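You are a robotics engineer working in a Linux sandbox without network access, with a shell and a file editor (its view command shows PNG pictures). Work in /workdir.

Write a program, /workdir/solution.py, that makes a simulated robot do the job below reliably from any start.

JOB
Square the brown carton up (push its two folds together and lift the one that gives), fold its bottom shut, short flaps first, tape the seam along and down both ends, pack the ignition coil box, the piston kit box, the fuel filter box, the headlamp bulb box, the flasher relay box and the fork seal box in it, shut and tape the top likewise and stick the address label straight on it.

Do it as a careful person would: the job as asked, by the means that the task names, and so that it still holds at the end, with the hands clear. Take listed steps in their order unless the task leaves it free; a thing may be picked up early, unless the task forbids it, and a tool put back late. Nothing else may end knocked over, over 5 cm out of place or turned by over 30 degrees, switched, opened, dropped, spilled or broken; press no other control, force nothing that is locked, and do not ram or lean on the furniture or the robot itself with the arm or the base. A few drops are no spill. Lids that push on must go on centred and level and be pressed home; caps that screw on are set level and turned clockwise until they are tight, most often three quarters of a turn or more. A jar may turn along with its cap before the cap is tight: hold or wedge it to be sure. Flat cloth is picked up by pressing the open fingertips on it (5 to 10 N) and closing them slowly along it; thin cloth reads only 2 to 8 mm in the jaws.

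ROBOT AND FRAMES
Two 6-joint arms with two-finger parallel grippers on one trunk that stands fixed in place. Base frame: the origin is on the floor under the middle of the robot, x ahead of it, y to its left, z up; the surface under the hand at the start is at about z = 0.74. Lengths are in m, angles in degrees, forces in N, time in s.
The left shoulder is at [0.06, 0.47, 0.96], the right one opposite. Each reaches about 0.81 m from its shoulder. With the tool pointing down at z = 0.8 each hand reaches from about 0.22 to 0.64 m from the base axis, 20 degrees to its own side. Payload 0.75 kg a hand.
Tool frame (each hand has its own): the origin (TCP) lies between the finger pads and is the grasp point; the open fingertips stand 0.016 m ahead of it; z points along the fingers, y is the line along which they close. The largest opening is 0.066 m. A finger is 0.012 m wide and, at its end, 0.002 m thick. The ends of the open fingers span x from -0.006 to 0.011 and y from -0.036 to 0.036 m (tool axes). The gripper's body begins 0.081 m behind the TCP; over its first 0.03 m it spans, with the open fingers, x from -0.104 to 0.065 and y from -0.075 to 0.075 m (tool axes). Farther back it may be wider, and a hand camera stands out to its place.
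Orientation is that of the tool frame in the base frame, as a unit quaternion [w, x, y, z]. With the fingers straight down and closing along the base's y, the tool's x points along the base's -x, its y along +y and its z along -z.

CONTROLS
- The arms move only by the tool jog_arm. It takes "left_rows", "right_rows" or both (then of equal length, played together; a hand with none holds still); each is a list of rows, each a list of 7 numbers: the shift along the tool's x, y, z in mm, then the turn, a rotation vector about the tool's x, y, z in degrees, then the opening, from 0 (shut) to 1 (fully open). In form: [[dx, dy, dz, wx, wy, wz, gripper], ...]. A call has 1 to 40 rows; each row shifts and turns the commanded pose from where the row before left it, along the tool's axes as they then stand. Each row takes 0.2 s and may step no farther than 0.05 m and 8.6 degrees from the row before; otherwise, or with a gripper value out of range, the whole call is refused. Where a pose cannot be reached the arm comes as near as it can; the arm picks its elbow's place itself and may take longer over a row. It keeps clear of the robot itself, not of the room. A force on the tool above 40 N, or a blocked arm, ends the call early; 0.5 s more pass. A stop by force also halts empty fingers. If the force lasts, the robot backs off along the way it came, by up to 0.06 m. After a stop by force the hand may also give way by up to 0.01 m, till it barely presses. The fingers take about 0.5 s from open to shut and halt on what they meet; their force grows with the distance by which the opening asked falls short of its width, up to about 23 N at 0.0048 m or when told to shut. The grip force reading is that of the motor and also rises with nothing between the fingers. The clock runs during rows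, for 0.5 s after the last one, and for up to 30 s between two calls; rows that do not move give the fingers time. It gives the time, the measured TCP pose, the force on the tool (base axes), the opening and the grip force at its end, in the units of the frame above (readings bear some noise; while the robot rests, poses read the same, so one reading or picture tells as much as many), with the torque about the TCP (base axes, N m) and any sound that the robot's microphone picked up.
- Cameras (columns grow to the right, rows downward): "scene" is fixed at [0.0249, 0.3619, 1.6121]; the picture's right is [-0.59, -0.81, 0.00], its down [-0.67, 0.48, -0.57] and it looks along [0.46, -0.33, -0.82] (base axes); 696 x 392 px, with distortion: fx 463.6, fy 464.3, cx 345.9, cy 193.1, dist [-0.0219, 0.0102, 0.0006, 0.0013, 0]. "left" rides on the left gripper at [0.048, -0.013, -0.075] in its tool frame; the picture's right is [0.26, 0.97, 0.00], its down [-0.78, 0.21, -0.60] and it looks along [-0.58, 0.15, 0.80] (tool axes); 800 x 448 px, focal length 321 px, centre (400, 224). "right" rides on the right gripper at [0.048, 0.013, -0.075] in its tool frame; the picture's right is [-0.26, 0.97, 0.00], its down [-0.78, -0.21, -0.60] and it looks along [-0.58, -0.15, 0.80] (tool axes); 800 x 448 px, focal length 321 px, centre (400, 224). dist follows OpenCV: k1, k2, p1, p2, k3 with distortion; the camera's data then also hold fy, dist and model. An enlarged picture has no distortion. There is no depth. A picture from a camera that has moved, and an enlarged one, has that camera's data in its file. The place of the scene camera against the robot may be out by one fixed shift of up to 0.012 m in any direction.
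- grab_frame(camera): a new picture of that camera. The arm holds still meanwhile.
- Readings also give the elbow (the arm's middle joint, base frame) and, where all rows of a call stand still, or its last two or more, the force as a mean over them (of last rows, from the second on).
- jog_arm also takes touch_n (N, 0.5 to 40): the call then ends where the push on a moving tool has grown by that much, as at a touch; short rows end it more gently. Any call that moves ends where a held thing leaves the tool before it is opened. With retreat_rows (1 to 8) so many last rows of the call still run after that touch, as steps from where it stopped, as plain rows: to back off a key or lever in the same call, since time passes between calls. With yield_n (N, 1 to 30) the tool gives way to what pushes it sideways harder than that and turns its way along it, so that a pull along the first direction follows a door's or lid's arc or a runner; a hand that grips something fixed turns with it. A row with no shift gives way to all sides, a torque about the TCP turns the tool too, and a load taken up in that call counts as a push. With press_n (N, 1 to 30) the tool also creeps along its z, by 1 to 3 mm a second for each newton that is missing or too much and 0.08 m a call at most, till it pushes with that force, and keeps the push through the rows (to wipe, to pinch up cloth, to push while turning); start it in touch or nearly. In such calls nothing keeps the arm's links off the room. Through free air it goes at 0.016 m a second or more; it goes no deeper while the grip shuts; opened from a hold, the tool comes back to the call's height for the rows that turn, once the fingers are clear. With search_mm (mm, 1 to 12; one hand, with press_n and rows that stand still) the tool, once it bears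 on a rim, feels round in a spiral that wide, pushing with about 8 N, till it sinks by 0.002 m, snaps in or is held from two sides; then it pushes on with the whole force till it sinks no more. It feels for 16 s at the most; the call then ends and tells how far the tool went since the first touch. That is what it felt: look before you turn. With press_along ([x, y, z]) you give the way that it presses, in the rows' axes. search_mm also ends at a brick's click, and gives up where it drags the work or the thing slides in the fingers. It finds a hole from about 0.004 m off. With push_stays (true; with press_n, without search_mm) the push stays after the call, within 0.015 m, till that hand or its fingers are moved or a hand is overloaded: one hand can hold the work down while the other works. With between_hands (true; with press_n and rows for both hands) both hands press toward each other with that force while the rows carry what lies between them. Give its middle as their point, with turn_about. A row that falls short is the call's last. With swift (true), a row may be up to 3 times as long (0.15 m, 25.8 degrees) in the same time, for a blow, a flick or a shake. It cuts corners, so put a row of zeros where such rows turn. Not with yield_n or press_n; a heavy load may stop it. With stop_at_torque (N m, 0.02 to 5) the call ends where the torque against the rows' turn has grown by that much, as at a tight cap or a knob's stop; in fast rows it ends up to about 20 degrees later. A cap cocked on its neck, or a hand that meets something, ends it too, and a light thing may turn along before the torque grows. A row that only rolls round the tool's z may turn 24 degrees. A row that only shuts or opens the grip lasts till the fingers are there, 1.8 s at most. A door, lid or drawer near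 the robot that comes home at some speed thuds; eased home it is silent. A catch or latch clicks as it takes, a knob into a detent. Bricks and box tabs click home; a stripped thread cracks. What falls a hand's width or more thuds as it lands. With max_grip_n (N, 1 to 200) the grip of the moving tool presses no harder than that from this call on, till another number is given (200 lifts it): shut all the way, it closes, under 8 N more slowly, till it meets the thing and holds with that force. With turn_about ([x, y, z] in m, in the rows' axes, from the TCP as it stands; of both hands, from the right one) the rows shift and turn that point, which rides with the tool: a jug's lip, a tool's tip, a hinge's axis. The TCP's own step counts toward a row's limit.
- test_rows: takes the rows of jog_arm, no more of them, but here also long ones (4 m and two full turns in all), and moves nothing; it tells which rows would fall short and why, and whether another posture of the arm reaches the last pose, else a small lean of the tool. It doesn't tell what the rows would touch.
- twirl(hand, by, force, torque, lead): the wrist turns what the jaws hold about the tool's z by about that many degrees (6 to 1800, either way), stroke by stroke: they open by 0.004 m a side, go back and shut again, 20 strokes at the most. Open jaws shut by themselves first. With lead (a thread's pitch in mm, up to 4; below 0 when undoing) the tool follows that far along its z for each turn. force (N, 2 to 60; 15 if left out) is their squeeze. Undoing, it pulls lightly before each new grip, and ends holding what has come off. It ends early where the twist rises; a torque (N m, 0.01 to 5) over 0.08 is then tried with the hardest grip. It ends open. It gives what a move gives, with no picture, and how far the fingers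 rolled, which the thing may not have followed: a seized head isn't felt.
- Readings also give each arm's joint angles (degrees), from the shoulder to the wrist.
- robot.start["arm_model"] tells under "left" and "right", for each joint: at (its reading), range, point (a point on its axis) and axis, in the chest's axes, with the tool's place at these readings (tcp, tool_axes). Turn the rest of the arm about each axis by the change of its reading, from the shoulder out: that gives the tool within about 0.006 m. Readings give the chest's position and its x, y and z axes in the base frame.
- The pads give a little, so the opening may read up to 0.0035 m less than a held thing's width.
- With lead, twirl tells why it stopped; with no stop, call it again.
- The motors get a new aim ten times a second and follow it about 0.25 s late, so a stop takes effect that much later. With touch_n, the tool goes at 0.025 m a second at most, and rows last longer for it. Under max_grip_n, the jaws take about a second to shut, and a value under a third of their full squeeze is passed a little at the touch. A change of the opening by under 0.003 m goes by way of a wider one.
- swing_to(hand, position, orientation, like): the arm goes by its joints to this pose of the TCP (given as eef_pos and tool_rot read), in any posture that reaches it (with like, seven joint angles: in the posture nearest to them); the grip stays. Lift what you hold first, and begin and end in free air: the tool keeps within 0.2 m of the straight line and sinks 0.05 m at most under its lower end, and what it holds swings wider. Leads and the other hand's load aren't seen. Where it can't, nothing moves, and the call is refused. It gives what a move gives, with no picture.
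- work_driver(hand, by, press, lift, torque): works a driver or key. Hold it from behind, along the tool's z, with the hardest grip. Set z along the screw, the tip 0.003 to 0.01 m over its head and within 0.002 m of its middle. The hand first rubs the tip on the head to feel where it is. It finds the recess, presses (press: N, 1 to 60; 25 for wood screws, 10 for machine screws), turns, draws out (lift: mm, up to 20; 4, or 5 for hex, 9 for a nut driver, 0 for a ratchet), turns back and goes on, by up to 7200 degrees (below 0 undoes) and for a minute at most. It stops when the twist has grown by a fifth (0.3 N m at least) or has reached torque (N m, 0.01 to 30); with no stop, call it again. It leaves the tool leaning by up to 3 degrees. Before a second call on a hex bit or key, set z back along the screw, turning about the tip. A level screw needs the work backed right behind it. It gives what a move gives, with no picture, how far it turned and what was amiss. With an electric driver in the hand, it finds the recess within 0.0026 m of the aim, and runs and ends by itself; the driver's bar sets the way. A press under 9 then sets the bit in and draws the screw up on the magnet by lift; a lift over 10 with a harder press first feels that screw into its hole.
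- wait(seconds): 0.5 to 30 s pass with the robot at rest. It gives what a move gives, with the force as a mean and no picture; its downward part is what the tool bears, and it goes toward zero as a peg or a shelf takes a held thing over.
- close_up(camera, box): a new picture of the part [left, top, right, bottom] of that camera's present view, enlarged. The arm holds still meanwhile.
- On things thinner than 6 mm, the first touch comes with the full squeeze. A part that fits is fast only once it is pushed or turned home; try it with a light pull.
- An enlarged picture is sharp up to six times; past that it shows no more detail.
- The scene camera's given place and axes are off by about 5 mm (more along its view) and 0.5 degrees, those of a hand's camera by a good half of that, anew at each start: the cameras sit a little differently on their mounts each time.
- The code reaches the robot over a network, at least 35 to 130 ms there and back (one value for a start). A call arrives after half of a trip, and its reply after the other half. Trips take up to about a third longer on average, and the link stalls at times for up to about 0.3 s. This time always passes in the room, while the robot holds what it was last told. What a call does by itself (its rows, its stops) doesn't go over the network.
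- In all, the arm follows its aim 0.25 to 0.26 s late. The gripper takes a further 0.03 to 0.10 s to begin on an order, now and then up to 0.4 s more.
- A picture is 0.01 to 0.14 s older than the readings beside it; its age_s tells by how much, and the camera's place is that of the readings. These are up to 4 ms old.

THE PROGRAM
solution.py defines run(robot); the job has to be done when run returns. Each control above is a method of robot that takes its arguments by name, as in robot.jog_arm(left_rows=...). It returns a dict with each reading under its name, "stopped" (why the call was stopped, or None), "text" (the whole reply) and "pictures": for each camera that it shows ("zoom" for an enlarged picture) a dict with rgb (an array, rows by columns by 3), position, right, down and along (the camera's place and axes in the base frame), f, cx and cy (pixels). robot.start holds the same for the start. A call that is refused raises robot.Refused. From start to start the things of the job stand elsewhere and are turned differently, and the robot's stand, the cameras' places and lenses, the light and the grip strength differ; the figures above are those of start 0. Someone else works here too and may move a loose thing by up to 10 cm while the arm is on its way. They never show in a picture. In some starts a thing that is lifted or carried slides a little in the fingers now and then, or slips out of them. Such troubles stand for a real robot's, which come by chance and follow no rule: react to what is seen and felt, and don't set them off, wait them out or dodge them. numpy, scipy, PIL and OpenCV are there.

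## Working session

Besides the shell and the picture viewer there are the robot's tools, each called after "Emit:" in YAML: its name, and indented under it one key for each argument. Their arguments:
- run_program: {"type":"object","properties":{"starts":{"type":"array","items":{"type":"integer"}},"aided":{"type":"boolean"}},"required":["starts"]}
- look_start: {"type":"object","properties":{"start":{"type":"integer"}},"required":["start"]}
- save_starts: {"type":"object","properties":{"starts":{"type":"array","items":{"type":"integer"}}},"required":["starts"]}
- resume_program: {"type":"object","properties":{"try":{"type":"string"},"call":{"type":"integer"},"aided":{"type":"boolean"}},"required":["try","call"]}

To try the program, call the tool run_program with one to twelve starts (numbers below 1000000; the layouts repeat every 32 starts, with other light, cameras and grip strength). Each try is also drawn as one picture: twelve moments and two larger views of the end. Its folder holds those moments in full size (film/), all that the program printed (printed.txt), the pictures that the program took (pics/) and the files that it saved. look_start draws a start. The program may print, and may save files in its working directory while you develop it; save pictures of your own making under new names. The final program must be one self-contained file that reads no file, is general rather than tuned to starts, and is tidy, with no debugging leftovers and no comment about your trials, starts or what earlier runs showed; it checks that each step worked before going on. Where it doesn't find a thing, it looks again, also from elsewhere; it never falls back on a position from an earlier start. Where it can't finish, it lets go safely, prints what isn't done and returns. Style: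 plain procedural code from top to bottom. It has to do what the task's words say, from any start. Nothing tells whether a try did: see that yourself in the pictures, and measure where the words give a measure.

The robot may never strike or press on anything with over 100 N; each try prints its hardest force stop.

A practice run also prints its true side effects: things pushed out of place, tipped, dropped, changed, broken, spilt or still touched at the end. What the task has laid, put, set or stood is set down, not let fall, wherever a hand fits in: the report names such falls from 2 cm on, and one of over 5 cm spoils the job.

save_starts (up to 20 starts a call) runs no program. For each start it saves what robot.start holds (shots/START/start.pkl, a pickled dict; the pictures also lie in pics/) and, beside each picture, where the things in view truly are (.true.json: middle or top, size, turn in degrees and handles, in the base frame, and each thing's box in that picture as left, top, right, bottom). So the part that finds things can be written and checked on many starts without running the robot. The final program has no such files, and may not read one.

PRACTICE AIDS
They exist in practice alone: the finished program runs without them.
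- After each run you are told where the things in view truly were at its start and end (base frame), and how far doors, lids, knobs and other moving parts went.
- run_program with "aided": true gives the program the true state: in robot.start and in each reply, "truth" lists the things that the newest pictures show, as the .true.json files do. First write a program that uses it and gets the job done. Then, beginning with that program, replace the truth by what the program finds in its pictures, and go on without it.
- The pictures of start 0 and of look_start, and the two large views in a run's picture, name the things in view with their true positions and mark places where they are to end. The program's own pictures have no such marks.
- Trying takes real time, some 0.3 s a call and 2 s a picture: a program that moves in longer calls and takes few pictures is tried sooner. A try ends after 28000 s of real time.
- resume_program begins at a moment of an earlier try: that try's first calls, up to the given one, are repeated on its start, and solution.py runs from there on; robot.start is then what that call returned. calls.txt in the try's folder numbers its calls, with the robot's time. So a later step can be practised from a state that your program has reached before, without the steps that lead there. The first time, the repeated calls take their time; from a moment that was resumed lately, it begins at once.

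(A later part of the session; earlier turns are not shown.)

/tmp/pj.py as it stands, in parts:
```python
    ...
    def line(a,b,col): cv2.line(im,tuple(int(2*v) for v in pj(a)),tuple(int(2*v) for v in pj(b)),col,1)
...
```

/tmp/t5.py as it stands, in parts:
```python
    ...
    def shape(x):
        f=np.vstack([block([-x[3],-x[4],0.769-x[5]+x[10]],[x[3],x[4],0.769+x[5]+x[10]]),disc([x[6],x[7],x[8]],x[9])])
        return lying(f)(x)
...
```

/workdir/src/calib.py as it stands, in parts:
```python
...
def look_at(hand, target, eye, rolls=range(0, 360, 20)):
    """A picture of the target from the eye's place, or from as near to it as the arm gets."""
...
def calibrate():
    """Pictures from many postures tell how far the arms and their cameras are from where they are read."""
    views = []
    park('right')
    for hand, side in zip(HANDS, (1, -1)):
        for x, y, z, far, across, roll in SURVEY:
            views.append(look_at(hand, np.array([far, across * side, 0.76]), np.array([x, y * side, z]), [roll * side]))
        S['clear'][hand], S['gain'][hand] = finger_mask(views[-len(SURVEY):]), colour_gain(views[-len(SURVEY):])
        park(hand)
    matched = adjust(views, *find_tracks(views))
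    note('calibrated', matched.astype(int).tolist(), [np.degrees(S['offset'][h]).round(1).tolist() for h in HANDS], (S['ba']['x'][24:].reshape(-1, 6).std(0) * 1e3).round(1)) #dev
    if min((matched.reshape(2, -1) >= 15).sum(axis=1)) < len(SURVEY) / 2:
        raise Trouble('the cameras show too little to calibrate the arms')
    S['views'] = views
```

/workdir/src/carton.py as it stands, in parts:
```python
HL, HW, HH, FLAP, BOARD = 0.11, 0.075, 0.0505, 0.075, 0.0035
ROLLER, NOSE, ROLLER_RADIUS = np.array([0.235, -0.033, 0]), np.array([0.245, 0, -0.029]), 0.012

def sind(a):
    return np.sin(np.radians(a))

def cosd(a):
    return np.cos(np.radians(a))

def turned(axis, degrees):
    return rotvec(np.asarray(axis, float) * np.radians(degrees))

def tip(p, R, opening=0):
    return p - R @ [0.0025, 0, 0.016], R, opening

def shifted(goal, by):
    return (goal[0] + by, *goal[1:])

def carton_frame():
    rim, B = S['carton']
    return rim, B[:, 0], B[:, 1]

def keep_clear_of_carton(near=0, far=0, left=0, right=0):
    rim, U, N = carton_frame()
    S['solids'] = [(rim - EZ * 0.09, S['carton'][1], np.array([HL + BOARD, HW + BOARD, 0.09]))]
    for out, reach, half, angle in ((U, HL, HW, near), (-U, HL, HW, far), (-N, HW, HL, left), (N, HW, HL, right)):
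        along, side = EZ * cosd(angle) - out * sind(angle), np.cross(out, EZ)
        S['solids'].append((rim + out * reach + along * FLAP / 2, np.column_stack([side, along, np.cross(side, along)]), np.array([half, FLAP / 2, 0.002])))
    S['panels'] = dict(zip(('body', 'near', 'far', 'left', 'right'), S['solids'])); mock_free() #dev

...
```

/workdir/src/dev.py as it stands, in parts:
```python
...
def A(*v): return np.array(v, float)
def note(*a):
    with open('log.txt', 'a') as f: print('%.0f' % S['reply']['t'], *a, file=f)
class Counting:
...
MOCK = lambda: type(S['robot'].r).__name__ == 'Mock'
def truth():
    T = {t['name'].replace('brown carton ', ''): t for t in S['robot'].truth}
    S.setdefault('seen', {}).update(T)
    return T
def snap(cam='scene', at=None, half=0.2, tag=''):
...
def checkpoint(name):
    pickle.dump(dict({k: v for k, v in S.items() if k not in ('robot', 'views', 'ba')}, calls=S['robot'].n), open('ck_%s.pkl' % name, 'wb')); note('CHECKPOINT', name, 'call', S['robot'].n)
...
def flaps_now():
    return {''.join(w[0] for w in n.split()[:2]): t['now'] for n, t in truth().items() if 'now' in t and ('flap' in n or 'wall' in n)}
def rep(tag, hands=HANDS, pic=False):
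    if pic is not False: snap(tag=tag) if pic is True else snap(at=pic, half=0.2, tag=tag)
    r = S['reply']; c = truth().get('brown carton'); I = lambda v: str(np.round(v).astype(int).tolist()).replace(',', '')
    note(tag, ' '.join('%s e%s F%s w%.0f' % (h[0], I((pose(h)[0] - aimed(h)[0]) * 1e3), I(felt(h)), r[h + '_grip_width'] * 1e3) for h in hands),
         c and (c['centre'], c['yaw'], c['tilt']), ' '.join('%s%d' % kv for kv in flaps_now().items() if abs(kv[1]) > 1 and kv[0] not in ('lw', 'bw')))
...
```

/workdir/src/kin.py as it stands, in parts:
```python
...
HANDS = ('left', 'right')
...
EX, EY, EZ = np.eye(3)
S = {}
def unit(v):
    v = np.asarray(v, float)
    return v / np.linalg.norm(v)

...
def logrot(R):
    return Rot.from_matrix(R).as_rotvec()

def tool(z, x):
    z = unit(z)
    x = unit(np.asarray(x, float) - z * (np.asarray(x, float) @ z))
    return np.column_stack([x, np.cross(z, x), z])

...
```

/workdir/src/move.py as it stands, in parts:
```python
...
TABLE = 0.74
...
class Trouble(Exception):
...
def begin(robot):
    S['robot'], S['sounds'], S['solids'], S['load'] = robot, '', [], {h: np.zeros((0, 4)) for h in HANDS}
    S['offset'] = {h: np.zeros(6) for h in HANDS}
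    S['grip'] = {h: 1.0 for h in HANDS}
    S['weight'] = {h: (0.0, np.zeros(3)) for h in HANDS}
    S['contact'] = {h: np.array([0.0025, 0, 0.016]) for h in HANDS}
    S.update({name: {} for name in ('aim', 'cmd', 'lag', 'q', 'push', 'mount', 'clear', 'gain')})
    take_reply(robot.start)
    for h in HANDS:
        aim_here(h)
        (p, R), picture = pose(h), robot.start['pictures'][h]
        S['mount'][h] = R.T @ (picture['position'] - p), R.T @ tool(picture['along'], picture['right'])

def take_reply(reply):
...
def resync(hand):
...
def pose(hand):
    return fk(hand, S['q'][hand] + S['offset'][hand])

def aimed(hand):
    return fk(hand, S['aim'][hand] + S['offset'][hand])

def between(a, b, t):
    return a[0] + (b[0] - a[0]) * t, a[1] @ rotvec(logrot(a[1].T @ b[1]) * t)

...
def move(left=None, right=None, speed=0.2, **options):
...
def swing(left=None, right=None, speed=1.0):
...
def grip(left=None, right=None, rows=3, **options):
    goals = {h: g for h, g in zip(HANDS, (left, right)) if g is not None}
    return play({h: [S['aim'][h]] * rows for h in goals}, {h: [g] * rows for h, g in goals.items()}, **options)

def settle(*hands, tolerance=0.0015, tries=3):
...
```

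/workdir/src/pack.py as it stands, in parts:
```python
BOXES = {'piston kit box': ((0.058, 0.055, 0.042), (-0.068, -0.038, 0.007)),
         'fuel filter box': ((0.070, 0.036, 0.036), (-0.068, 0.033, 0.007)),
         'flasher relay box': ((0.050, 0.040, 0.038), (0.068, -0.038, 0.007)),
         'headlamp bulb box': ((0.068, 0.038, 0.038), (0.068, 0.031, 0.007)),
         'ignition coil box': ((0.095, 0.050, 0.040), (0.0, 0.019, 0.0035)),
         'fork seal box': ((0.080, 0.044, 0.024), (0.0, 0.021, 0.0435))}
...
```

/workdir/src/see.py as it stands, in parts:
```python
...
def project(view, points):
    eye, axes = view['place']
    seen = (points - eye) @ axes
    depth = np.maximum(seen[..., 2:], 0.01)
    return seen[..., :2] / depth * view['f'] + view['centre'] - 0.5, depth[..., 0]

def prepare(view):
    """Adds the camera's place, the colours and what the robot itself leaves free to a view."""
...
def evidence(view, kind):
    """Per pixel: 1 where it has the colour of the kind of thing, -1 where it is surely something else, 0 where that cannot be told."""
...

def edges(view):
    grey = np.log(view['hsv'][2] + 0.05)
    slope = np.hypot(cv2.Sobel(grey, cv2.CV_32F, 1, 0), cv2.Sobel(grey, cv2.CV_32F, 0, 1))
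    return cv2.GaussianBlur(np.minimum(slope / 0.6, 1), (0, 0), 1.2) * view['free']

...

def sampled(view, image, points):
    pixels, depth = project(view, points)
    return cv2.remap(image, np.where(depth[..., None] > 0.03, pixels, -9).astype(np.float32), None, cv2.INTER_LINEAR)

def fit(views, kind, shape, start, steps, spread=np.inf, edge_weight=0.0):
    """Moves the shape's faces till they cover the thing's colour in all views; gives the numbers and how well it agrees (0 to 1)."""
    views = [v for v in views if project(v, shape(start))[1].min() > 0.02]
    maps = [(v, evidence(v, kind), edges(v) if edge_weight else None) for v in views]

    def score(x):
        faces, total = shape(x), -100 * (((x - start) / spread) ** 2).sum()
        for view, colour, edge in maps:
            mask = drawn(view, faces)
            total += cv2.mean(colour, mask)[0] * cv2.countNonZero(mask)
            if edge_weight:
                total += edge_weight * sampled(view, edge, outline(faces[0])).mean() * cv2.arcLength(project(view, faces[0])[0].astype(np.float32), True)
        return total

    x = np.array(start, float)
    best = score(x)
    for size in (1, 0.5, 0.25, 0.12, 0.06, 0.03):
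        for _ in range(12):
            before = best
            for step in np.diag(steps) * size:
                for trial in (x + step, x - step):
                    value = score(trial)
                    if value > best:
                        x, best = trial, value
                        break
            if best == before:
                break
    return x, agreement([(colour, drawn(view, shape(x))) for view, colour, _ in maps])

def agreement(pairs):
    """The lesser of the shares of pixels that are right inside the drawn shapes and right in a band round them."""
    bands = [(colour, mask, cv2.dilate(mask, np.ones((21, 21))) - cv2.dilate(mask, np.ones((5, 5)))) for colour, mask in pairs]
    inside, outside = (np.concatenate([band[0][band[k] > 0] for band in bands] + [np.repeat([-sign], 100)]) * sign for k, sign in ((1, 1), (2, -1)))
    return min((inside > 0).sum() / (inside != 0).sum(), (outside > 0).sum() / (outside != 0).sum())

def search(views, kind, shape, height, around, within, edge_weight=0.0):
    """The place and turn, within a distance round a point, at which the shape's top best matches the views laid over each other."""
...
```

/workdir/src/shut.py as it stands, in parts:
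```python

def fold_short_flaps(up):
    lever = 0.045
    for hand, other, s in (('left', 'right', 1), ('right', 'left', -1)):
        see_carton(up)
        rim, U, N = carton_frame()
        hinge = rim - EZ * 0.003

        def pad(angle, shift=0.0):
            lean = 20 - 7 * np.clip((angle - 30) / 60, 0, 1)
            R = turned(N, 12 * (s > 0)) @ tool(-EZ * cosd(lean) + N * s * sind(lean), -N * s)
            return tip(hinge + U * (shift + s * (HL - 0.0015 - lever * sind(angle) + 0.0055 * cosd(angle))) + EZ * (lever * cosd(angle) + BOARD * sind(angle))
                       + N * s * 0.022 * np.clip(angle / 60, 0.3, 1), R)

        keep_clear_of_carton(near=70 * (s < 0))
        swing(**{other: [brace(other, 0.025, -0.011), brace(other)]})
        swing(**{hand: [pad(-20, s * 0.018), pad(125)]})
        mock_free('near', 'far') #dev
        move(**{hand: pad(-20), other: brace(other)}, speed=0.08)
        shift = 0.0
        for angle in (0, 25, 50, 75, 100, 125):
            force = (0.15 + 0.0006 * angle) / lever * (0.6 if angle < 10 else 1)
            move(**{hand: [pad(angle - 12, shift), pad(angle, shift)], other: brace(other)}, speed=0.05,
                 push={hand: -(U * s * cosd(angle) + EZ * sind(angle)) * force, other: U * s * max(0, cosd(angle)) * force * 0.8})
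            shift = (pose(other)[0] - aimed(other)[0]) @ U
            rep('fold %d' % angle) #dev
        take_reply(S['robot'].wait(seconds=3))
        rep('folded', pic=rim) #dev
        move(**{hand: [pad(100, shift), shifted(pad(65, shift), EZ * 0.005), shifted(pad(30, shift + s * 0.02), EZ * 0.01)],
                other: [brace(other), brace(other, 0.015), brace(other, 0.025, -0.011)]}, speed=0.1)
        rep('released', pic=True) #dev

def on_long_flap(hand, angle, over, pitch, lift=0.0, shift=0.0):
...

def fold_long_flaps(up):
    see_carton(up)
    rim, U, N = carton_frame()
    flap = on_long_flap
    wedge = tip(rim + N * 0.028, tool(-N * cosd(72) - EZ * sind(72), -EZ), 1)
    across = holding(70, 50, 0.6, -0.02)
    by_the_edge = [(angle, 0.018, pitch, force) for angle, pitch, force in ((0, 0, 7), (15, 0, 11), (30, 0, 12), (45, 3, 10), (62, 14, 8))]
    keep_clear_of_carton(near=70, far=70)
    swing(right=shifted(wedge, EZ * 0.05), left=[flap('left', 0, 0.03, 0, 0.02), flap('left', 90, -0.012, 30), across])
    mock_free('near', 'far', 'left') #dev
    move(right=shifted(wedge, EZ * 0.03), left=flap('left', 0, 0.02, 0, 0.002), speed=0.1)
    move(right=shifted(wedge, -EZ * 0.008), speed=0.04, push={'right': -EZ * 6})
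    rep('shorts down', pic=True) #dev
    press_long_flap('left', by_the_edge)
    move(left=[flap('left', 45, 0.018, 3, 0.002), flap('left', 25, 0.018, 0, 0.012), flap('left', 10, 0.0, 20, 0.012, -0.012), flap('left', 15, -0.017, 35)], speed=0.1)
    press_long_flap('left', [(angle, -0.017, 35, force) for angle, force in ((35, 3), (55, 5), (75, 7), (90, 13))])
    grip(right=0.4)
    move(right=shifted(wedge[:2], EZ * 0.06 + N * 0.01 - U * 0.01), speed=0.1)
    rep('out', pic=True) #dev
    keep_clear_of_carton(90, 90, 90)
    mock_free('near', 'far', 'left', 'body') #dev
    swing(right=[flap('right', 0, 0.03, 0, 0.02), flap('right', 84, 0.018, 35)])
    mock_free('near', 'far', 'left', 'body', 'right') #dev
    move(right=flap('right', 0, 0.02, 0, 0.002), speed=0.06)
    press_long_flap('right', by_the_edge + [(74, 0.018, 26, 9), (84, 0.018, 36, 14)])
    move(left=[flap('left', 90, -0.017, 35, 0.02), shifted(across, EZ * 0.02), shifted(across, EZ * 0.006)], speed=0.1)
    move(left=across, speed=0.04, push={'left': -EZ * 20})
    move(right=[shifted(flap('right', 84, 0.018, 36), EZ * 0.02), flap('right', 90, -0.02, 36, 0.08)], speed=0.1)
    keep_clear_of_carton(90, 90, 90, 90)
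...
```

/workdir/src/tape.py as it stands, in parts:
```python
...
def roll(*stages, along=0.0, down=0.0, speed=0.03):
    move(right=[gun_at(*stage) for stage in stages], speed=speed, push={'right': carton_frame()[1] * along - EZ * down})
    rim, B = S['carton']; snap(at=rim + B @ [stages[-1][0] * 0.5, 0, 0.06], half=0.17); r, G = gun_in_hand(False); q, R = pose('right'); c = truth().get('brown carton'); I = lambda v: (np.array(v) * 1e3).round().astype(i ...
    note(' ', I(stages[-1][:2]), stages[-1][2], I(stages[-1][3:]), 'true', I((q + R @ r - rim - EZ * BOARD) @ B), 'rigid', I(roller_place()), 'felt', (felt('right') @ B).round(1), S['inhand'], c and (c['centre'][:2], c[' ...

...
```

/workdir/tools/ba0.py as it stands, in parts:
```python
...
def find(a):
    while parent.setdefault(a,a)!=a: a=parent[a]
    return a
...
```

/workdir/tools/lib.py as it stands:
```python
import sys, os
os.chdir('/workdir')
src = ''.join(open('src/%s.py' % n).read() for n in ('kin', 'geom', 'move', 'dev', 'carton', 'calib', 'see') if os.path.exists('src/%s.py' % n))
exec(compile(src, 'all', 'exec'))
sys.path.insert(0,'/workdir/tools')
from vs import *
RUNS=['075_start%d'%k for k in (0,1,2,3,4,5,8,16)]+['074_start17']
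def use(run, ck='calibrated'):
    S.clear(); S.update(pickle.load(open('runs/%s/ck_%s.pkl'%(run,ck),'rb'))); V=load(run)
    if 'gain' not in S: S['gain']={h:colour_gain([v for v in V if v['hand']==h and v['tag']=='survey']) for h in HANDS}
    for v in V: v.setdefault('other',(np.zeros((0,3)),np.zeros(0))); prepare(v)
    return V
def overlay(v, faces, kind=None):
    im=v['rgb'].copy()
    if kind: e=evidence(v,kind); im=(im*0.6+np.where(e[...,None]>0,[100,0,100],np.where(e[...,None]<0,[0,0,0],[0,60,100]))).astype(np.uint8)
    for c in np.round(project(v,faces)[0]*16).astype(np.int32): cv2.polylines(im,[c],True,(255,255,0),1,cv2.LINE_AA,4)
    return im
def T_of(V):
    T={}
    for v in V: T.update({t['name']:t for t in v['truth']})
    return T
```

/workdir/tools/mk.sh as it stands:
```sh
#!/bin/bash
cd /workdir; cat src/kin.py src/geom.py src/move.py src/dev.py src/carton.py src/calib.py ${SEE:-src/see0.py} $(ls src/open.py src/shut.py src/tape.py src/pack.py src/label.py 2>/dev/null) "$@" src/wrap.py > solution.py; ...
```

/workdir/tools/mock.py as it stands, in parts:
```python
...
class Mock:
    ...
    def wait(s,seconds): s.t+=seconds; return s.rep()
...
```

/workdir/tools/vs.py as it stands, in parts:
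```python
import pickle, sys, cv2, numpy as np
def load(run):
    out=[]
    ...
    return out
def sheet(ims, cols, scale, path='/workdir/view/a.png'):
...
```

View /workdir/view/a.png

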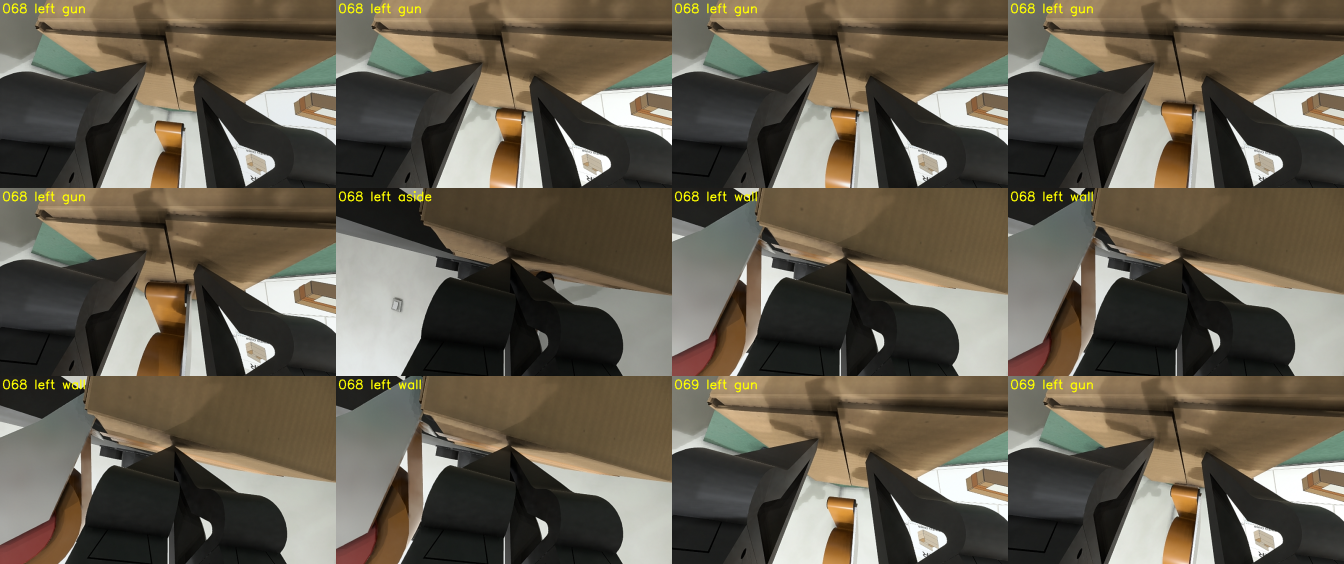

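```bash
cd /workdir && cp src/see.py old/see_v1.py && python3 - <<'E'
s=open('src/see.py').read()
head=s[:s.index('def edges(view)')]
new=head+'''def sampled(view, image, points):
    pixels, depth = project(view, points)
    return cv2.remap(image, np.where(depth[..., None] > 0.03, pixels, -9).astype(np.float32), None, cv2.INTER_LINEAR)

def seen_from_above(views, kind, grid):
    """On a level grid: the edges' directions (two layers), the evidence of the colour, and pale print."""
    total, weights = 0, 0.3
    for v in views:
        eye = v['place'][0]
        weight = cv2.erode(sampled(v, v['free'], grid), np.ones((5, 5))) * ((eye[2] - grid[..., 2]) / np.linalg.norm(grid - eye, axis=-1) ** 3) ** 2
        rgb = np.log(sampled(v, v['rgb'], grid) * S['gain'][v['hand']] + 25).astype(np.float32)
        gx, gy = cv2.Sobel(rgb, cv2.CV_32F, 1, 0), cv2.Sobel(rgb, cv2.CV_32F, 0, 1)
        xx, yy, xy = (cv2.GaussianBlur((a * b).sum(axis=2), (0, 0), 0.8) for a, b in ((gx, gx), (gy, gy), (gx, gy)))
        pale = np.clip(cv2.morphologyEx(rgb.min(axis=2), cv2.MORPH_TOPHAT, np.ones((7, 7))) / 0.4, 0, 1)
        layers = np.dstack([(xx - yy) / (xx + yy + 0.5), 2 * xy / (xx + yy + 0.5), sampled(v, evidence(v, kind), grid), pale])
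        total, weights = total + weight[..., None] * layers, weights + weight
    return (total / weights[..., None]).astype(np.float32)

def find_top(views, name, around, within):
    """How well (up to about 2) and where (x, y, turn) the thing's oblong top shows, within a distance round a point."""
    kind, length, width, height = THINGS[name]
    cell = max(0.0012, (within + length) / 180)
    half, a, b = int((within + length / 2) / cell) + 3, round(length / cell / 2), round(width / cell / 2)
    way = np.arange(-half, half + 1) * cell
    layers = seen_from_above(views, kind, np.stack(np.broadcast_arrays(around[0] + way, around[1] + way[:, None], S['table'] + height), axis=-1))
    near, found = (np.hypot(way, way[:, None]) < within).astype(np.uint8), []
    for yaw in range(0, 180, 2):
        turn = cv2.getRotationMatrix2D((half, half), yaw, 1)
        straight, slanted, colour, pale = cv2.split(cv2.warpAffine(layers, turn, near.shape))
        across = straight * float(cosd(2 * yaw)) + slanted * float(sind(2 * yaw))
        ends, sides = cv2.blur(across, (1, 2 * b - 3)), cv2.blur(-across, (2 * a - 3, 1))
        rims = np.stack([np.roll(ends, k, 1) for k in (a, -a)] + [np.roll(sides, k, 0) for k in (b, -b)])
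        match = rims.mean(axis=0) + 0.5 * rims.min(axis=0) + 0.7 * cv2.blur(colour, (2 * a - 1, 2 * b - 1))
        if name in BOXES:
            match += 1.5 * np.minimum(cv2.blur(pale, (17, 5)) - cv2.blur(pale, (2 * a - 7, 2 * b - 7)), 0.35)
        _, value, _, at = cv2.minMaxLoc(match, near)
        found.append((value, *(around[:2] + (cv2.invertAffineTransform(turn) @ [*at, 1] - half) * cell), yaw))
    return max(found)[0], np.array(max(found)[1:])

def drawn(view, faces):
    mask = np.zeros(view['free'].shape, np.uint8)
    for corners in np.round(project(view, faces)[0] * 16).astype(np.int32):
        cv2.fillConvexPoly(mask, corners, 1, shift=4)
    return mask

def fit(views, kind, shape, start, steps, spread=np.inf):
    """Moves the shape's faces till they cover the thing's colour in all views; gives the numbers and how well it agrees (0 to 1)."""
    maps = [(v, evidence(v, kind)) for v in views]

    def score(x):
        faces, total = shape(x), -100 * (((x - start) / spread) ** 2).sum()
        for view, colour in maps:
            mask = drawn(view, faces)
            total += cv2.mean(colour, mask)[0] * cv2.countNonZero(mask)
        return total

    x = np.array(start, float)
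    best = score(x)
    for size in (1, 0.5, 0.25, 0.12, 0.06):
        for _ in range(15):
            before = x
            for step in [*np.diag(steps) * size, None]:
                for trial in (2 * x - before,) if step is None else (x + step, x - step):
                    value = score(trial)
                    if value > best:
                        x, best = trial, value
                        break
            if x is before:
                break
    return x, agreement([(colour, drawn(view, shape(x))) for view, colour in maps])

def agreement(pairs):
    """The lesser of the shares of pixels that are right inside the drawn shapes and right in a band round them."""
    bands = [(colour, mask, cv2.dilate(mask, np.ones((21, 21))) - cv2.dilate(mask, np.ones((5, 5)))) for colour, mask in pairs]
    inside, outside = (np.concatenate([band[0][band[k] > 0] for band in bands] + [np.repeat([-sign], 100)]) * sign for k, sign in ((1, 1), (2, -1)))
    return min((inside > 0).sum() / (inside != 0).sum(), (outside > 0).sum() / (outside != 0).sum())

def block(low, high):
    corners = np.array([[(low, high)[k >> axis & 1][axis] for axis in range(3)] for k in range(8)], float)
    return corners[[[4, 5, 7, 6], [0, 1, 5, 4], [1, 3, 7, 5], [3, 2, 6, 7], [2, 0, 4, 6], [0, 1, 3, 2]]]

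def disc(middle, radius):
    angles = np.arange(8)[:, None] * 22.5 + [0, 22.5, 180, 202.5]
    return middle + np.stack([cosd(angles), sind(angles), 0 * angles], axis=-1) * radius

def tube(shear, flaps, depth):
    """The carton's walls and upper flaps (near, right, far, left) about the middle of its rim."""
    corners = [EX * a * (HL + BOARD) + turned(EZ, -shear) @ EY * b * (HW + BOARD) for a, b in ((1, -1), (1, 1), (-1, 1), (-1, -1))]
    faces = []
    for a, b, angle, length in zip(corners, corners[1:] + corners[:1], flaps, (FLAP - 0.004, FLAP) * 2):
        along = (EZ * cosd(angle) + np.cross(EZ, unit(b - a)) * sind(angle)) * length
        faces += [[a, b, b - EZ * depth, a - EZ * depth], [a, b, b + along, a + along]]
    return np.array(faces)

def placed(faces, x):
    """The faces of a thing on the table at x[0], x[1], turned by x[2]."""
    return faces @ turned(EZ, x[2]).T + [x[0], x[1], S['table']]
'''
open('src/see.py','w').write(new)
c=open('src/carton.py').read()
c=c.replace("ROLLER, NOSE,","""BOXES = {'piston kit box': (-0.068, -0.038, 0.007), 'fuel filter box': (-0.068, 0.033, 0.007), 'flasher relay box': (0.068, -0.038, 0.007),
         'headlamp bulb box': (0.068, 0.031, 0.007), 'ignition coil box': (0.0, 0.019, 0.0035), 'fork seal box': (0.0, 0.021, 0.0435)}
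TRAY_FLOOR = 0.004
THINGS = {'piston kit box': ('black', 0.058, 0.055, 0.046), 'fuel filter box': ('green', 0.07, 0.036, 0.04), 'flasher relay box': ('yellow', 0.05, 0.04, 0.042),
          'headlamp bulb box': ('blue', 0.068, 0.038, 0.042), 'ignition coil box': ('red', 0.095, 0.05, 0.044), 'fork seal box': ('purple', 0.08, 0.044, 0.028),
          'flat carton': ('card', 0.373, 0.251, 0.007), 'tray': ('tray', 0.3, 0.23, 0.012), 'tape gun': ('red', 0.128, 0.021, 0.041), 'label': ('white', 0.114, 0.076, 0.075)}
ROLLER, NOSE,""")
open('src/carton.py','w').write(c)
E
cat > /tmp/t7.py <<'E'
exec(open('/workdir/tools/lib.py').read())
for run in RUNS:
    V=use(run); T=T_of(V); S['table']=0.74; sv=[v for v in V if v['tag']=='survey']; out=[]; t0=time.time()
    T0={t['name']:t for v in V[::-1] for t in v['truth']}
    def tr(n,off=0,dy=0,h=False):
        t=T0[n]; c=A(*(t['handles'][0] if h else t['centre'])); return A(c[0]+off*cosd(t['yaw']),c[1]+off*sind(t['yaw']),t['yaw']+dy)
    truths={'flat carton':tr('brown carton',0.075),'tray':tr('order tray',0,90),'tape gun':tr('red tape gun',0.007,0,True),'label':tr('address label',0,90)}
    truths.update({n:tr(n) for n in BOXES})
    for name,around,within,hands in [('flat carton',A(.45,0),.2,HANDS),('tray',A(.45,.3),.2,['left']),('tape gun',A(.4,-.3),.22,['right']),('label',A(.45,-.42),.22,['right'])]+[(n,None,.17,['left']) for n in BOXES]:
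        sc,x=find_top([v for v in sv if v['hand'] in hands],name,tray if around is None else around,within)
        if name=='tray': tray=x
        t=truths[name]; out.append('%s %.1f %d,%d,%d'%(name[:3],sc,*((x-t)[:2]*1e3),(x[2]-t[2]+90)%180-90))
    print(run[9:],'%.0fs'%(time.time()-t0),' | '.join(out))
E
python3 /tmp/t7.py
```

```text
0 5s fla 1.7 6,2,1 | tra 1.5 4,2,0 | tap 1.8 0,2,1 | lab 2.0 3,0,-1 | pis 2.0 3,0,0 | fue 2.2 3,0,-1 | fla 2.3 4,0,0 | hea 2.4 4,1,-1 | ign 2.3 2,1,0 | for 2.3 4,1,0
1 5s fla 1.8 2,-3,0 | tra 1.5 2,-1,0 | tap 1.9 -3,-3,-1 | lab 2.0 0,-3,0 | pis 1.9 1,-3,2 | fue 2.1 2,-2,1 | fla 2.3 1,-1,0 | hea 2.3 1,-1,1 | ign 2.3 1,-3,0 | for 2.0 1,-1,0
2 5s fla 1.7 0,-1,-1 | tra 1.6 2,-4,0 | tap 1.9 -3,-4,0 | lab 2.1 -1,-5,-1 | pis 1.7 3,-5,0 | fue 2.1 5,-2,1 | fla 2.2 4,-4,0 | hea 2.4 3,-4,1 | ign 2.4 5,-4,0 | for 2.3 3,-3,0
3 5s fla 1.7 1,-2,-1 | tra 1.5 2,-2,0 | tap 1.9 -2,-1,0 | lab 2.0 0,0,0 | pis 2.0 0,-3,2 | fue 2.2 1,-3,1 | fla 2.3 1,-1,0 | hea 2.3 1,0,1 | ign 2.3 1,-1,0 | for 2.2 0,-1,0
4 5s fla 1.6 1,0,1 | tra 1.5 -2,1,-1 | tap 1.7 -2,0,2 | lab 2.0 4,0,0 | pis 1.9 -3,3,1 | fue 2.1 0,1,2 | fla 2.2 1,1,1 | hea 2.3 0,1,0 | ign 2.3 0,4,-1 | for 2.1 0,2,1
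5 5s fla 1.7 4,-3,0 | tra 1.7 4,-3,-1 | tap 1.8 -3,-1,0 | lab 2.0 0,-2,-1 | pis 2.2 2,-2,-1 | fue 2.2 3,-2,0 | fla 2.4 2,-2,1 | hea 2.4 1,-1,0 | ign 2.4 2,-1,-1 | for 2.2 2,-2,-1
8 5s fla 1.8 5,0,1 | tra 1.5 2,0,0 | tap 1.8 3,2,1 | lab 2.1 5,6,0 | pis 1.9 1,-1,0 | fue 2.1 0,1,-1 | fla 2.3 1,1,0 | hea 2.4 1,2,-1 | ign 2.3 0,1,0 | for 2.2 1,0,0
16 5s fla 1.8 1,0,0 | tra 1.6 -1,0,0 | tap 1.9 -4,-1,1 | lab 1.7 2,-1,1 | pis 1.8 -3,0,0 | fue 2.2 -1,0,-1 | fla 2.3 0,0,0 | hea 2.3 0,0,-1 | ign 2.4 0,0,0 | for 2.2 -2,0,0
17 5s fla 1.5 12,-6,0 | tra 1.5 12,0,-1 | tap 1.7 2,-2,1 | lab 1.9 3,-10,0 | pis 1.4 8,-1,-1 | fue 2.0 9,0,-2 | fla 2.1 11,-1,-3 | hea 2.1 10,-2,-2 | ign 2.4 10,0,-1 | for 2.0 9,-4,-3
```

```bash
cd /workdir && cat > src/find.py <<'E'

FLAT = block([-0.1865, -0.1255, 0], [0.1865, 0.1255, 0.009])
GUN = np.vstack([block([-0.0645, -0.0105, -0.014], [0.0645, 0.0105, 0.014]), disc([0.124, 0.025, 0.0265], 0.037)])
OTHER_VIEWS = np.array([(-0.02, 0, 0), (-0.07, 0.05, 0.02), (0.03, -0.06, 0.05), (-0.1, -0.05, 0.08), (0.04, 0.08, 0.1)])

def nearest_turn(angle, to, period=180):
    return to + (angle - to + period / 2) % period - period / 2

def slot_shade(views, place):
    """How dark the flat carton's top is along the slots between its flaps, if it lies so."""
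    grid = placed(np.stack(np.broadcast_arrays(np.linspace(-0.043, -0.027, 17)[:, None], np.outer([-1, 1], np.linspace(0.06, 0.12, 20)).ravel(), 0.009), axis=-1), place)
    shades = []
    for v in views:
        shown = sampled(v, v['free'], grid).min(axis=0) > 0
        across = sampled(v, v['hsv'][2], grid)[:, shown]
        shades += list(1 - across.min(axis=0) / across.max(axis=0))
    return np.mean(shades)

def take_stock(views):
    """First places of all things, from the pictures that calibrated the arms."""
    where = S['where'] = {}
    for name, side, within in (('flat carton', 0, 0.2), ('tray', 0.3, 0.2), ('tape gun', -0.3, 0.22), ('label', -0.42, 0.22)):
        where[name] = find_top(views, name, np.array([0.43, side]), within)[1]
    for name in BOXES:
        where[name] = find_top(views, name, where['tray'], 0.17)[1]
    for name in ('tape gun', 'label'):
        where[name][2] = nearest_turn(where[name][2], 0)
    where['flat carton'] = max((where['flat carton'] - [0, 0, turn] for turn in (0, 180)), key=lambda place: slot_shade(views, place))
    note('stock', *['%s %s' % (n[:3], judge(n)) for n in where]) #dev

def locate(name, hand, count=1, least=1.2):
    """Finds a thing again from above, looking from elsewhere if it does not show; gives the views that show it."""
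    views, last, (_, length, _, height) = [], S['where'][name], THINGS[name]
    target = np.append(last[:2], S['table'] + height)
    S['tag'] = name #dev
    for shift in OTHER_VIEWS:
        views.append(prepare(look_at(hand, target, target + shift + EZ * (0.2 + 0.35 * length))))
        if len(views) >= count:
            match, place = find_top(views[-count:], name, last, 0.13)
            if MOCK(): return views #dev
            note('locate', name, round(match, 2), judge(name, place)) #dev
            if match > least:
                S['where'][name] = np.append(place[:2], nearest_turn(place[2], last[2]))
                return views[-count:]
    raise Trouble('the %s is not found' % name)

def refine(name, views, faces):
    place, agrees = fit(views, THINGS[name][0], lambda x: placed(faces, x), S['where'][name], [0.003, 0.003, 1], np.array([0.004, 0.004, 2]))
    note('refined', name, round(agrees, 2), judge(name, place)) #dev
    if MOCK(): place = S['where'][name] #dev
    S['where'][name] = place
    return np.append(place[:2], S['table']), turned(EZ, place[2])

def see_flat():
    return refine('flat carton', locate('flat carton', 'left', 2, 1.0), FLAT)

def see_gun():
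    middle, G = refine('tape gun', locate('tape gun', 'right'), GUN + EZ * GUN_MIDDLE)
    return middle + G @ [-0.007, 0, GUN_MIDDLE], G

def see_label():
    _, length, width, height = THINGS['label']
    middle, axes = refine('label', locate('label', 'right', 2), block([-length / 2, -width / 2, height], [length / 2, width / 2, height])[:1])
    return middle + EZ * height, axes[:, 0]

def carton_views(middle, hands, attempt):
    eyes = [(-0.12, 0.2, 0.32), (-0.12, -0.24, 0.32)] if hands == HANDS else [(-0.16, -0.2, 0.3), (0.1, -0.24, 0.3)]
    S['tag'] = 'carton' #dev
    return [prepare(look_at(hand, middle, middle + eye + OTHER_VIEWS[attempt] * attempt / 2)) for hand, eye in zip(hands, eyes)]

def lying_tube(x):
    faces = tube(x[3], np.zeros(4), 2 * HH + FLAP) + turned(EZ, -x[3]) @ EY * (HW + BOARD) + EZ * HH
    return placed(faces @ turned(EX, 90).T, x)

def see_tube(middle, K):
    """The carton on its front wall: that wall's middle, its axes, and by how much the carton is off square (90 is flat)."""
    yaw = np.degrees(logrot(K)[2])
    for attempt in range(3):
        views = carton_views(middle + EZ * 0.05, HANDS, attempt)
        if MOCK(): return middle, K, 17 #dev
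        x, agrees = max((fit(views, 'card', lying_tube, np.array([*middle[:2], yaw, shear]), [0.008, 0.008, 3, 6]) for shear in (17, 85)), key=lambda found: found[1])
        note('tube', round(agrees, 2), x, judge_tube(x)) #dev
        if agrees > 0.75:
            return np.append(x[:2], S['table']), turned(EZ, x[2]), x[3]
    raise Trouble('the carton is not found')

def see_carton(hands=HANDS):
    """Measures the standing carton anew, beginning with where it should be; gives its flaps' angles."""
    rim, B = S['carton']
    height = rim[2] - S['table']
    shape = lambda x: placed(tube(x[3], x[4:], height) + EZ * height, x)
    x, views = np.array([*rim[:2], np.degrees(logrot(B)[2]), S['shear'], *S['flaps']]), []
    for attempt in range(3):
        views += carton_views(rim - EZ * 0.03, hands, attempt)
        if MOCK(): return S['flaps'] #dev
        x, agrees = fit(views[-2:], 'card', shape, x, [0.008, 0.008, 3, 3, 6, 6, 6, 6], np.array([0.05, 0.05, 20, 8, 15, 15, 15, 15]))
        note('carton', round(agrees, 2), x.round(3), judge_carton(x)) #dev
        if agrees > 0.75:
            S['carton'], S['shear'] = (np.append(x[:2], rim[2]), turned(EZ, x[2])), x[3]
            keep_clear_of_carton(*S['flaps'])
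            return x[4:]
    raise Trouble('the carton is not found')
E
cat > src/open.py <<'E'

FLAT_PLACE = np.array([0.475, -0.04, -90])

def feel_down(hand, at, start):
    """Lowers the hand in small steps till it bears on something; gives the height at which it stands then."""
    for z in np.arange(start, start - 0.035, -0.003):
        move(**{hand: at(z)}, speed=0.03)
        above = (pose(hand)[0] - aimed(hand)[0])[2]
        if above > 0.0028 or MOCK() and z < 0.001: #dev
            note('felt down', hand, round((z + above) * 1e3, 1)) #dev
            return z + above
    raise Trouble('the %s hand feels nothing under it' % hand)

def slide_flat(middle, K, goal):
    """The left hand's open fingertips press on the flat carton and take it along."""
    end = np.append(goal[:2], middle[2]), turned(EZ, goal[2])
    halfway = between((middle, K), end, 0.5)[1]
    spot, R = halfway.T @ [-0.045, 0.08, 0], halfway.T @ tool([0.2, -0.28, -1], [-0.2, 0.28, 0])
    at = lambda place, z: tip(place[0] + place[1] @ spot + EZ * z, place[1] @ R, 1)
    swing(left=[at((middle, K), 0.08), at((middle, K), 0), at(end, 0)])
    move(left=at((middle, K), 0.024), speed=0.1)
    top = feel_down('left', lambda z: at((middle, K), z), 0.018)
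    move(left=[at((middle, K), top)] * 2, push={'left': -EZ * 9})
    stroke = [at(between((middle, K), end, t), top) for t in np.linspace(0, 1, 7)]
    move(left=stroke, speed=0.05, push={'left': unit(stroke[-1][0] - stroke[-2][0]) * 4 - EZ * 9})
    rep('slid', ['left']) #dev
    move(left=[pose('left')] * 2, push={'left': -EZ * 4})
    move(left=shifted(aimed('left'), EZ * 0.08), speed=0.1)
    S['where']['flat carton'] = goal

def place_flat():
    for _ in range(4):
        middle, K = see_flat()
        off = S['where']['flat carton'] - FLAT_PLACE
        off[2] = nearest_turn(off[2], 0, 360)
        if (np.abs(off) < [0.012, 0.025, 4]).all():
            return middle - K[:, 0] * HW, K
        slide_flat(middle, K, FLAT_PLACE + [0, np.clip(off[1], -0.015, 0.015), 0])
    raise Trouble('the flat carton does not slide to its place')

def lift_fold(middle, K):
    """The left fingertip holds the lower layer by the rim that juts out; the right one pushes the fold toward the other and lifts it."""
    R = K @ tool([0, sind(48), -cosd(48)], EX)
    table = {'left': 0.0, 'right': 0.0}
    pin = lambda v, z, u=0.022: tip(middle + K @ [u, v, z + table['left']] - R[:, 1] * 0.002 * np.sign(-R[2, 1]), R)

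    def finger(u, z, v=-0.108, lean=22):
        return tip(middle + K @ [u, v, z + table['right']], K @ tool([-sind(lean), 0, -cosd(lean)], -EY))

    def fold_at(angle):
        s, c = sind(angle), cosd(angle)
        return finger(0.11 + 0.142 * c + 0.003 * s - 0.015 * s * c, 0.002 + 0.148 * sind(angle - 2) - 0.015 * s,
                      -0.108 + 0.03 * np.clip((angle - 40) / 50, 0, 1), 22 + 0.2 * max(angle - 15, 0))

    swing(left=[pin(-0.14, 0.08), pin(-0.14, 0)], right=[finger(0.275, 0.1), finger(0.275, 0), fold_at(138)])
    move(left=pin(-0.14, 0.015), right=finger(0.275, 0.015), speed=0.1)
    table['left'] = feel_down('left', lambda z: pin(-0.14, z), 0.009)
    table['right'] = feel_down('right', lambda z: finger(0.275, z), 0.009)
    S['table'] = middle[2] + (table['left'] + table['right']) / 2
    move(left=[pin(-0.14, 0.007), pin(-0.133, 0.007)], right=[finger(0.275, 0.003), finger(0.27, 0.003)], speed=0.03)
    settle('left', 'right')
    move(left=pin(-0.119, 0.007), speed=0.02)
    move(left=[pin(-0.119, 0.002), pin(-0.118, 0), pin(-0.119, -0.005, 0.02)], speed=0.02)
    rep('pinned', pic=middle - K[:, 1] * 0.1) #dev
    move(right=finger(0.25, 0.003), speed=0.02)
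    move(right=[fold_at(angle) for angle in (6, 10, 15)], speed=0.03)
    move(left=[pin(-0.107, -0.005, 0.02), pin(-0.111, -0.01, -0.01)], speed=0.02)
    rep('lifted', pic=middle) #dev
    move(right=[fold_at(angle) for angle in range(20, 91, 5)], speed=0.06)
    move(left=pin(-0.111, -0.011, 0), speed=0.03)
    move(right=[fold_at(angle) for angle in np.linspace(90, 138, 10)], speed=0.08)
    take_reply(S['robot'].wait(seconds=6))
    rep('sheared', pic=True) #dev
    move(right=[fold_at(angle) for angle in np.linspace(138, 88, 7)], speed=0.1)
    move(right=[shifted(fold_at(88), K @ by) for by in ([0.06, 0, 0.003], [0.1, 0, 0.02])], speed=0.1)
    move(left=[pin(-0.114, 0.009, 0), pin(-0.151, 0.05, 0), pin(-0.161, 0.17, -0.2)], speed=0.1)

def square_up():
    for _ in range(3):
        S['solids'] = []
        middle, K = place_flat()
        lift_fold(middle, K)
        S['solids'] = [(middle + K @ [0.02, 0, HW], K, np.array([0.14, HH + FLAP, HW + BOARD]))]
        middle, K, shear = see_tube(middle, K)
        if shear < 50:
            return middle, K, shear
        S['where']['flat carton'][:2] = (middle + K[:, 0] * HW)[:2]
    raise Trouble('the flat carton does not open')

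def stand_up(middle, K, shear):
    """The right hand takes the upper bottom flap and stands the carton on its top flaps."""
    corner = np.array([sind(shear), 0, cosd(shear)]) * (HW + BOARD / 2)
    centre = middle + EZ * BOARD / 2 + K @ corner
    hold = lambda centre, K, back=0.0, opening=0: (centre + K @ (corner - EY * (HH + FLAP - 0.022 + back)), K @ tool(EY, EX), opening)
    B = turned(EZ, TAPING_PLACE[2])
    end, upright = np.append(TAPING_PLACE[:2], S['table'] + HH + FLAP), np.column_stack([-B[:, 0], -EZ, -B[:, 1]])
    carry = [hold(centre + EZ * 0.04, K), hold(np.array([0.45, -0.05, 0.91]), K @ turned(EX, -30)),
             hold(np.array([0.385, -0.07, 0.91]), turned(EZ, -29) @ K @ turned(EX, -76)), hold(end + EZ * 0.03, upright)]
    swing(right=[hold(centre + EZ * 0.035, K, 0.085, 1)] + carry)
    move(right=hold(centre, K, 0.05, 1))
    move(right=hold(centre, K, 0, 0.8), speed=0.08)
    grip(right=0, rows=4)
    rep('pinch') #dev
    S['solids'] = []
    move(right=carry, speed=0.12)
    move(right=hold(end - EZ * 0.002, upright), speed=0.04)
    rep('down') #dev
    grip(right=0.5)
    move(right=hold(end, upright, 0.07, 0.5), speed=0.1)
    S['carton'], S['shear'] = (end + EZ * HH, B), shear
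    keep_clear_of_carton()
E
python3 - <<'E'
import re
def sub(path, a, b, count=1):
    s=open(path).read(); assert a in s, (path,a); open(path,'w').write(s.replace(a,b) if count==0 else s.replace(a,b,count))
sub('src/carton.py','TRAY_FLOOR = 0.004\n','TRAY_FLOOR, GUN_MIDDLE, TAPING_PLACE = 0.004, 0.029, np.array([0.39, -0.05, 147])\n')
sub('src/carton.py','def keep_clear_of_carton(near=0, far=0, left=0, right=0):\n    rim, U, N = carton_frame()\n','def keep_clear_of_carton(near=0, right=0, far=0, left=0):\n    """Notes the carton, with its upper flaps folded in so far, as being in the way."""\n    rim, U, N = carton_frame()\n    S[\'flaps\'] = near, right, far, left\n')
sub('src/shut.py','keep_clear_of_carton(90, 90, 90)\n','keep_clear_of_carton(90, 0, 90, 90)\n')
sub('src/shut.py',"""def fold_short_flaps(up):
    lever = 0.045
    for hand, other, s in (('left', 'right', 1), ('right', 'left', -1)):
        see_carton(up)
""","""def fold_short_flaps():
    lever = 0.045
    for hand, other, s in (('left', 'right', 1), ('right', 'left', -1)):
        see_carton()
""")
sub('src/shut.py',"        keep_clear_of_carton(near=70 * (s < 0))\n","")
sub('src/shut.py',"        rep('released', pic=True) #dev\n","        keep_clear_of_carton(near=70, far=70 * (s < 0))\n        rep('released') #dev\n")
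sub('src/shut.py',"def fold_long_flaps(up):\n    see_carton(up)\n","def fold_long_flaps():\n    see_carton()\n")
sub('src/shut.py',"    keep_clear_of_carton(near=70, far=70)\n","")
sub('src/move.py',"S['offset'] = {h: np.zeros(6) for h in HANDS}\n","S['offset'], S['table'] = {h: np.zeros(6) for h in HANDS}, TABLE\n")
sub('src/calib.py',"    S['views'] = views\n","    return [prepare(v) for v in views]\n")
sub('tools/mk.sh','${SEE:-src/see0.py}','src/see.py src/find.py')
sub('tools/lib.py',"'see')","'see', 'find')")
sub('tools/lib.py',"V=load(run)\n","V=load(run); S.setdefault('table',0.74)\n")
open('src/dev.py','a').write('''
def judge(name, place=None):
    place = S['where'][name] if place is None else place
    key, off, turn = {'flat carton': ('brown carton', 0.075, 0), 'tray': ('order tray', 0, 90), 'tape gun': ('red tape gun', 0.007, 0), 'label': ('address label', 0, 90)}.get(name, (name, 0, 0))
    t = S.get('seen', {}).get(key)
    if not t: return place.round(3)
    c = t['handles'][0] if name == 'tape gun' else t['centre']; period = 360 if name == 'flat carton' else 180
    return '(%.0f,%.0f,%.1f)' % ((place[0] - c[0] - off * cosd(t['yaw'])) * 1e3, (place[1] - c[1] - off * sind(t['yaw'])) * 1e3, (place[2] - t['yaw'] - turn + period / 2) % period - period / 2)
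def true_shear():
    th = [180 - t['now'] if 'back' in n else t['now'] for n, t in truth().items() if 'wall' in n and 'now' in t]
    return th[0] if th else 90
def judge_tube(x):
    c = S.get('seen', {}).get('brown carton')
    return c and 'off (%.0f,%.0f,%.1f) shear %.0f' % ((x[0] - c['centre'][0]) * 1e3, (x[1] - c['centre'][1]) * 1e3, x[2] - c['yaw'], 90 - true_shear())
def judge_carton(x):
    c, th, up = S.get('seen', {}).get('brown carton'), true_shear(), 1 if S['carton'][0][2] < 0.88 else -1
    if not c: return ''
    u = A(cosd(c['yaw']), sind(c['yaw']), 0); o = A(*c['centre']) + np.cross(u, EZ * up) * (HW * sind(th) + BOARD / 2) + u * HW * cosd(th)
    return 'off (%.0f,%.0f,%.1f) shear %.0f' % ((x[0] - o[0]) * 1e3, (x[1] - o[1]) * 1e3, (x[2] - c['yaw'] + 90) % 180 - 90, 90 - th) + ' ' + ' '.join('%s%d' % kv for kv in flaps_now().items() if abs(kv[1]) > 1 and 'w' not in kv[0])
def start_up(robot):
    global adjust, find_tracks
    begin(Counting(robot)); truth()
    for h in HANDS: resync(h)
    S['tag'] = 'survey'
    if MOCK():
        find_tracks = lambda v: (); adjust = lambda v: np.full(24, 50); S['ba'] = dict(x=np.zeros(60)); calibrate(); T = S['seen']
        P = lambda n, off=0, turn=0: A(T[n]['centre'][0] + off * cosd(T[n]['yaw']), T[n]['centre'][1] + off * sind(T[n]['yaw']), T[n]['yaw'] + turn) if n in T else A(0.46, 0.3, 0)
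        S['where'] = dict({n: P(n) for n in BOXES}, **{'flat carton': P('brown carton', 0.075), 'tray': P('order tray', 0, 90), 'tape gun': P('red tape gun', -0.087), 'label': P('address label', 0, 90) if 'address label' in T else A(0.46, -0.48, 0)})
    else: take_stock(calibrate())
    checkpoint('calibrated')
''')
E
cat > exp/e51.py <<'E'
def run(robot):
    start_up(robot)
    stand_up(*square_up()); checkpoint('stood')
    fold_short_flaps(); fold_long_flaps(); see_carton(('right', 'right')); checkpoint('shut')
    see_gun(); see_label(); snap()
E
tools/mk.sh exp/e51.py; tools/m.sh 3 0 4 | grep -v 'q5\|test line'
cat > /tmp/t8.py <<'E'
exec(open('/workdir/tools/lib.py').read())
for run in RUNS:
    V=use(run); sv=[v for v in V if v['tag']=='survey']; T0={t['name']:t for v in V[::-1] for t in v['truth']}; t=T0['brown carton']
    x=A(t['centre'][0]+0.075*cosd(t['yaw']),t['centre'][1]+0.075*sind(t['yaw']),t['yaw'])
    m,p=find_top(sv,'flat carton',A(.43,0),.2); p[2]=nearest_turn(p[2],x[2])
    print(run,round(slot_shade(sv,p),2),round(slot_shade(sv,p+[0,0,180]),2), [round(find_top([v for v in V if v['tag']==tag][:n],name,A(*T0[key]['centre']),0.13)[0],2) for tag,name,key,n in (('flat','flat carton','brown carton',1),('flat','flat carton','brown carton',2),('label','label','address label',1))])
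E
python3 /tmp/t8.py
```

```text
WARN call 44 {'left body': -12} | lift_fold move(left=pin(-0.14, 0.015), right=finger(0.275, 0.015), speed=0.1)
WARN call 45 {'left body': -12} | feel_down move(**{hand: at(z)}, speed=0.03)
Error Trouble('right hand cannot reach [ 0.399 -0.077  1.026] [[-0.06, -1.0, -0.02], [-0.58, 0.05, -0.81], [0.81, -0.04, -0.58]] [  66.   18.   -2.  122.  -63. -177.]') [('stand_up', 'move(right=carry, speed=0.12)'), ('joint_path', "raise Trouble('%s hand cannot reach %s %s %s' % (hand, np.round(p, 3),")]
WARN call 41 {'left body': -11} | lift_fold move(left=pin(-0.14, 0.015), right=finger(0.275, 0.015), speed=0.1)
WARN call 42 {'left body': -11} | feel_down move(**{hand: at(z)}, speed=0.03)
Error Trouble('right hand cannot reach [ 0.399 -0.077  1.026] [[-0.06, -1.0, -0.02], [-0.58, 0.05, -0.81], [0.81, -0.04, -0.58]] [  66.   18.   -2.  122.  -63. -177.]') [('stand_up', 'move(right=carry, speed=0.12)'), ('joint_path', "raise Trouble('%s hand cannot reach %s %s %s' % (hand, np.round(p, 3),")]
WARN call 46 {'left body': -11} | lift_fold move(left=pin(-0.14, 0.015), right=finger(0.275, 0.015), speed=0.1)
WARN call 47 {'left body': -11} | feel_down move(**{hand: at(z)}, speed=0.03)
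Error Trouble('right hand cannot reach [ 0.399 -0.077  1.026] [[-0.06, -1.0, -0.02], [-0.58, 0.05, -0.81], [0.81, -0.04, -0.58]] [  66.   18.   -2.  122.  -63. -177.]') [('stand_up', 'move(right=carry, speed=0.12)'), ('joint_path', "raise Trouble('%s hand cannot reach %s %s %s' % (hand, np.round(p, 3),")]
075_start0 0.58 0.04 [0.95, 1.42, 2.05]
075_start1 0.61 0.03 [0.93, 1.4, 2.07]
075_start2 0.59 0.04 [1.13, 1.47, 2.09]
075_start3 0.6 0.03 [1.13, 1.39, 1.42]
075_start4 0.5 0.03 [0.97, 1.26, 2.01]
075_start5 0.55 0.04 [1.14, 1.42, 1.97]
075_start8 0.54 0.03 [0.96, 1.41, 1.88]
075_start16 0.63 0.04 [1.11, 1.31, 1.98]
074_start17 0.45 0.03 [1.11, 1.27, 1.78]
```

```bash
cd /workdir && cat > /tmp/t9.py <<'E'
exec(open('/workdir/tools/lib.py').read())
ims=[]
for k in range(20):
    s=pickle.load(open('shots/%d/start.pkl'%k,'rb')); p=s['pictures']['scene']
    v=dict(place=(np.array(p['position']),tool(p['along'],p['right'])),f=p['f'],centre=A(p['cx'],p['cy']))
    xs=np.arange(0.76,0.2,-0.0025); ys=np.arange(0.3,-0.35,-0.0025)
    im=sampled(v,p['rgb'],np.stack(np.broadcast_arrays(xs[:,None],ys,0.74),-1)).copy()
    for x in (0.6,0.65): cv2.line(im,(0,int((0.76-x)/0.0025)),(999,int((0.76-x)/0.0025)),(255,0,255),1)
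    cv2.putText(im,str(k),(5,20),0,0.7,(255,255,0),2); ims.append(im)
sheet(ims,5,1)
E
python3 /tmp/t9.py
```

```text
(no output)
```

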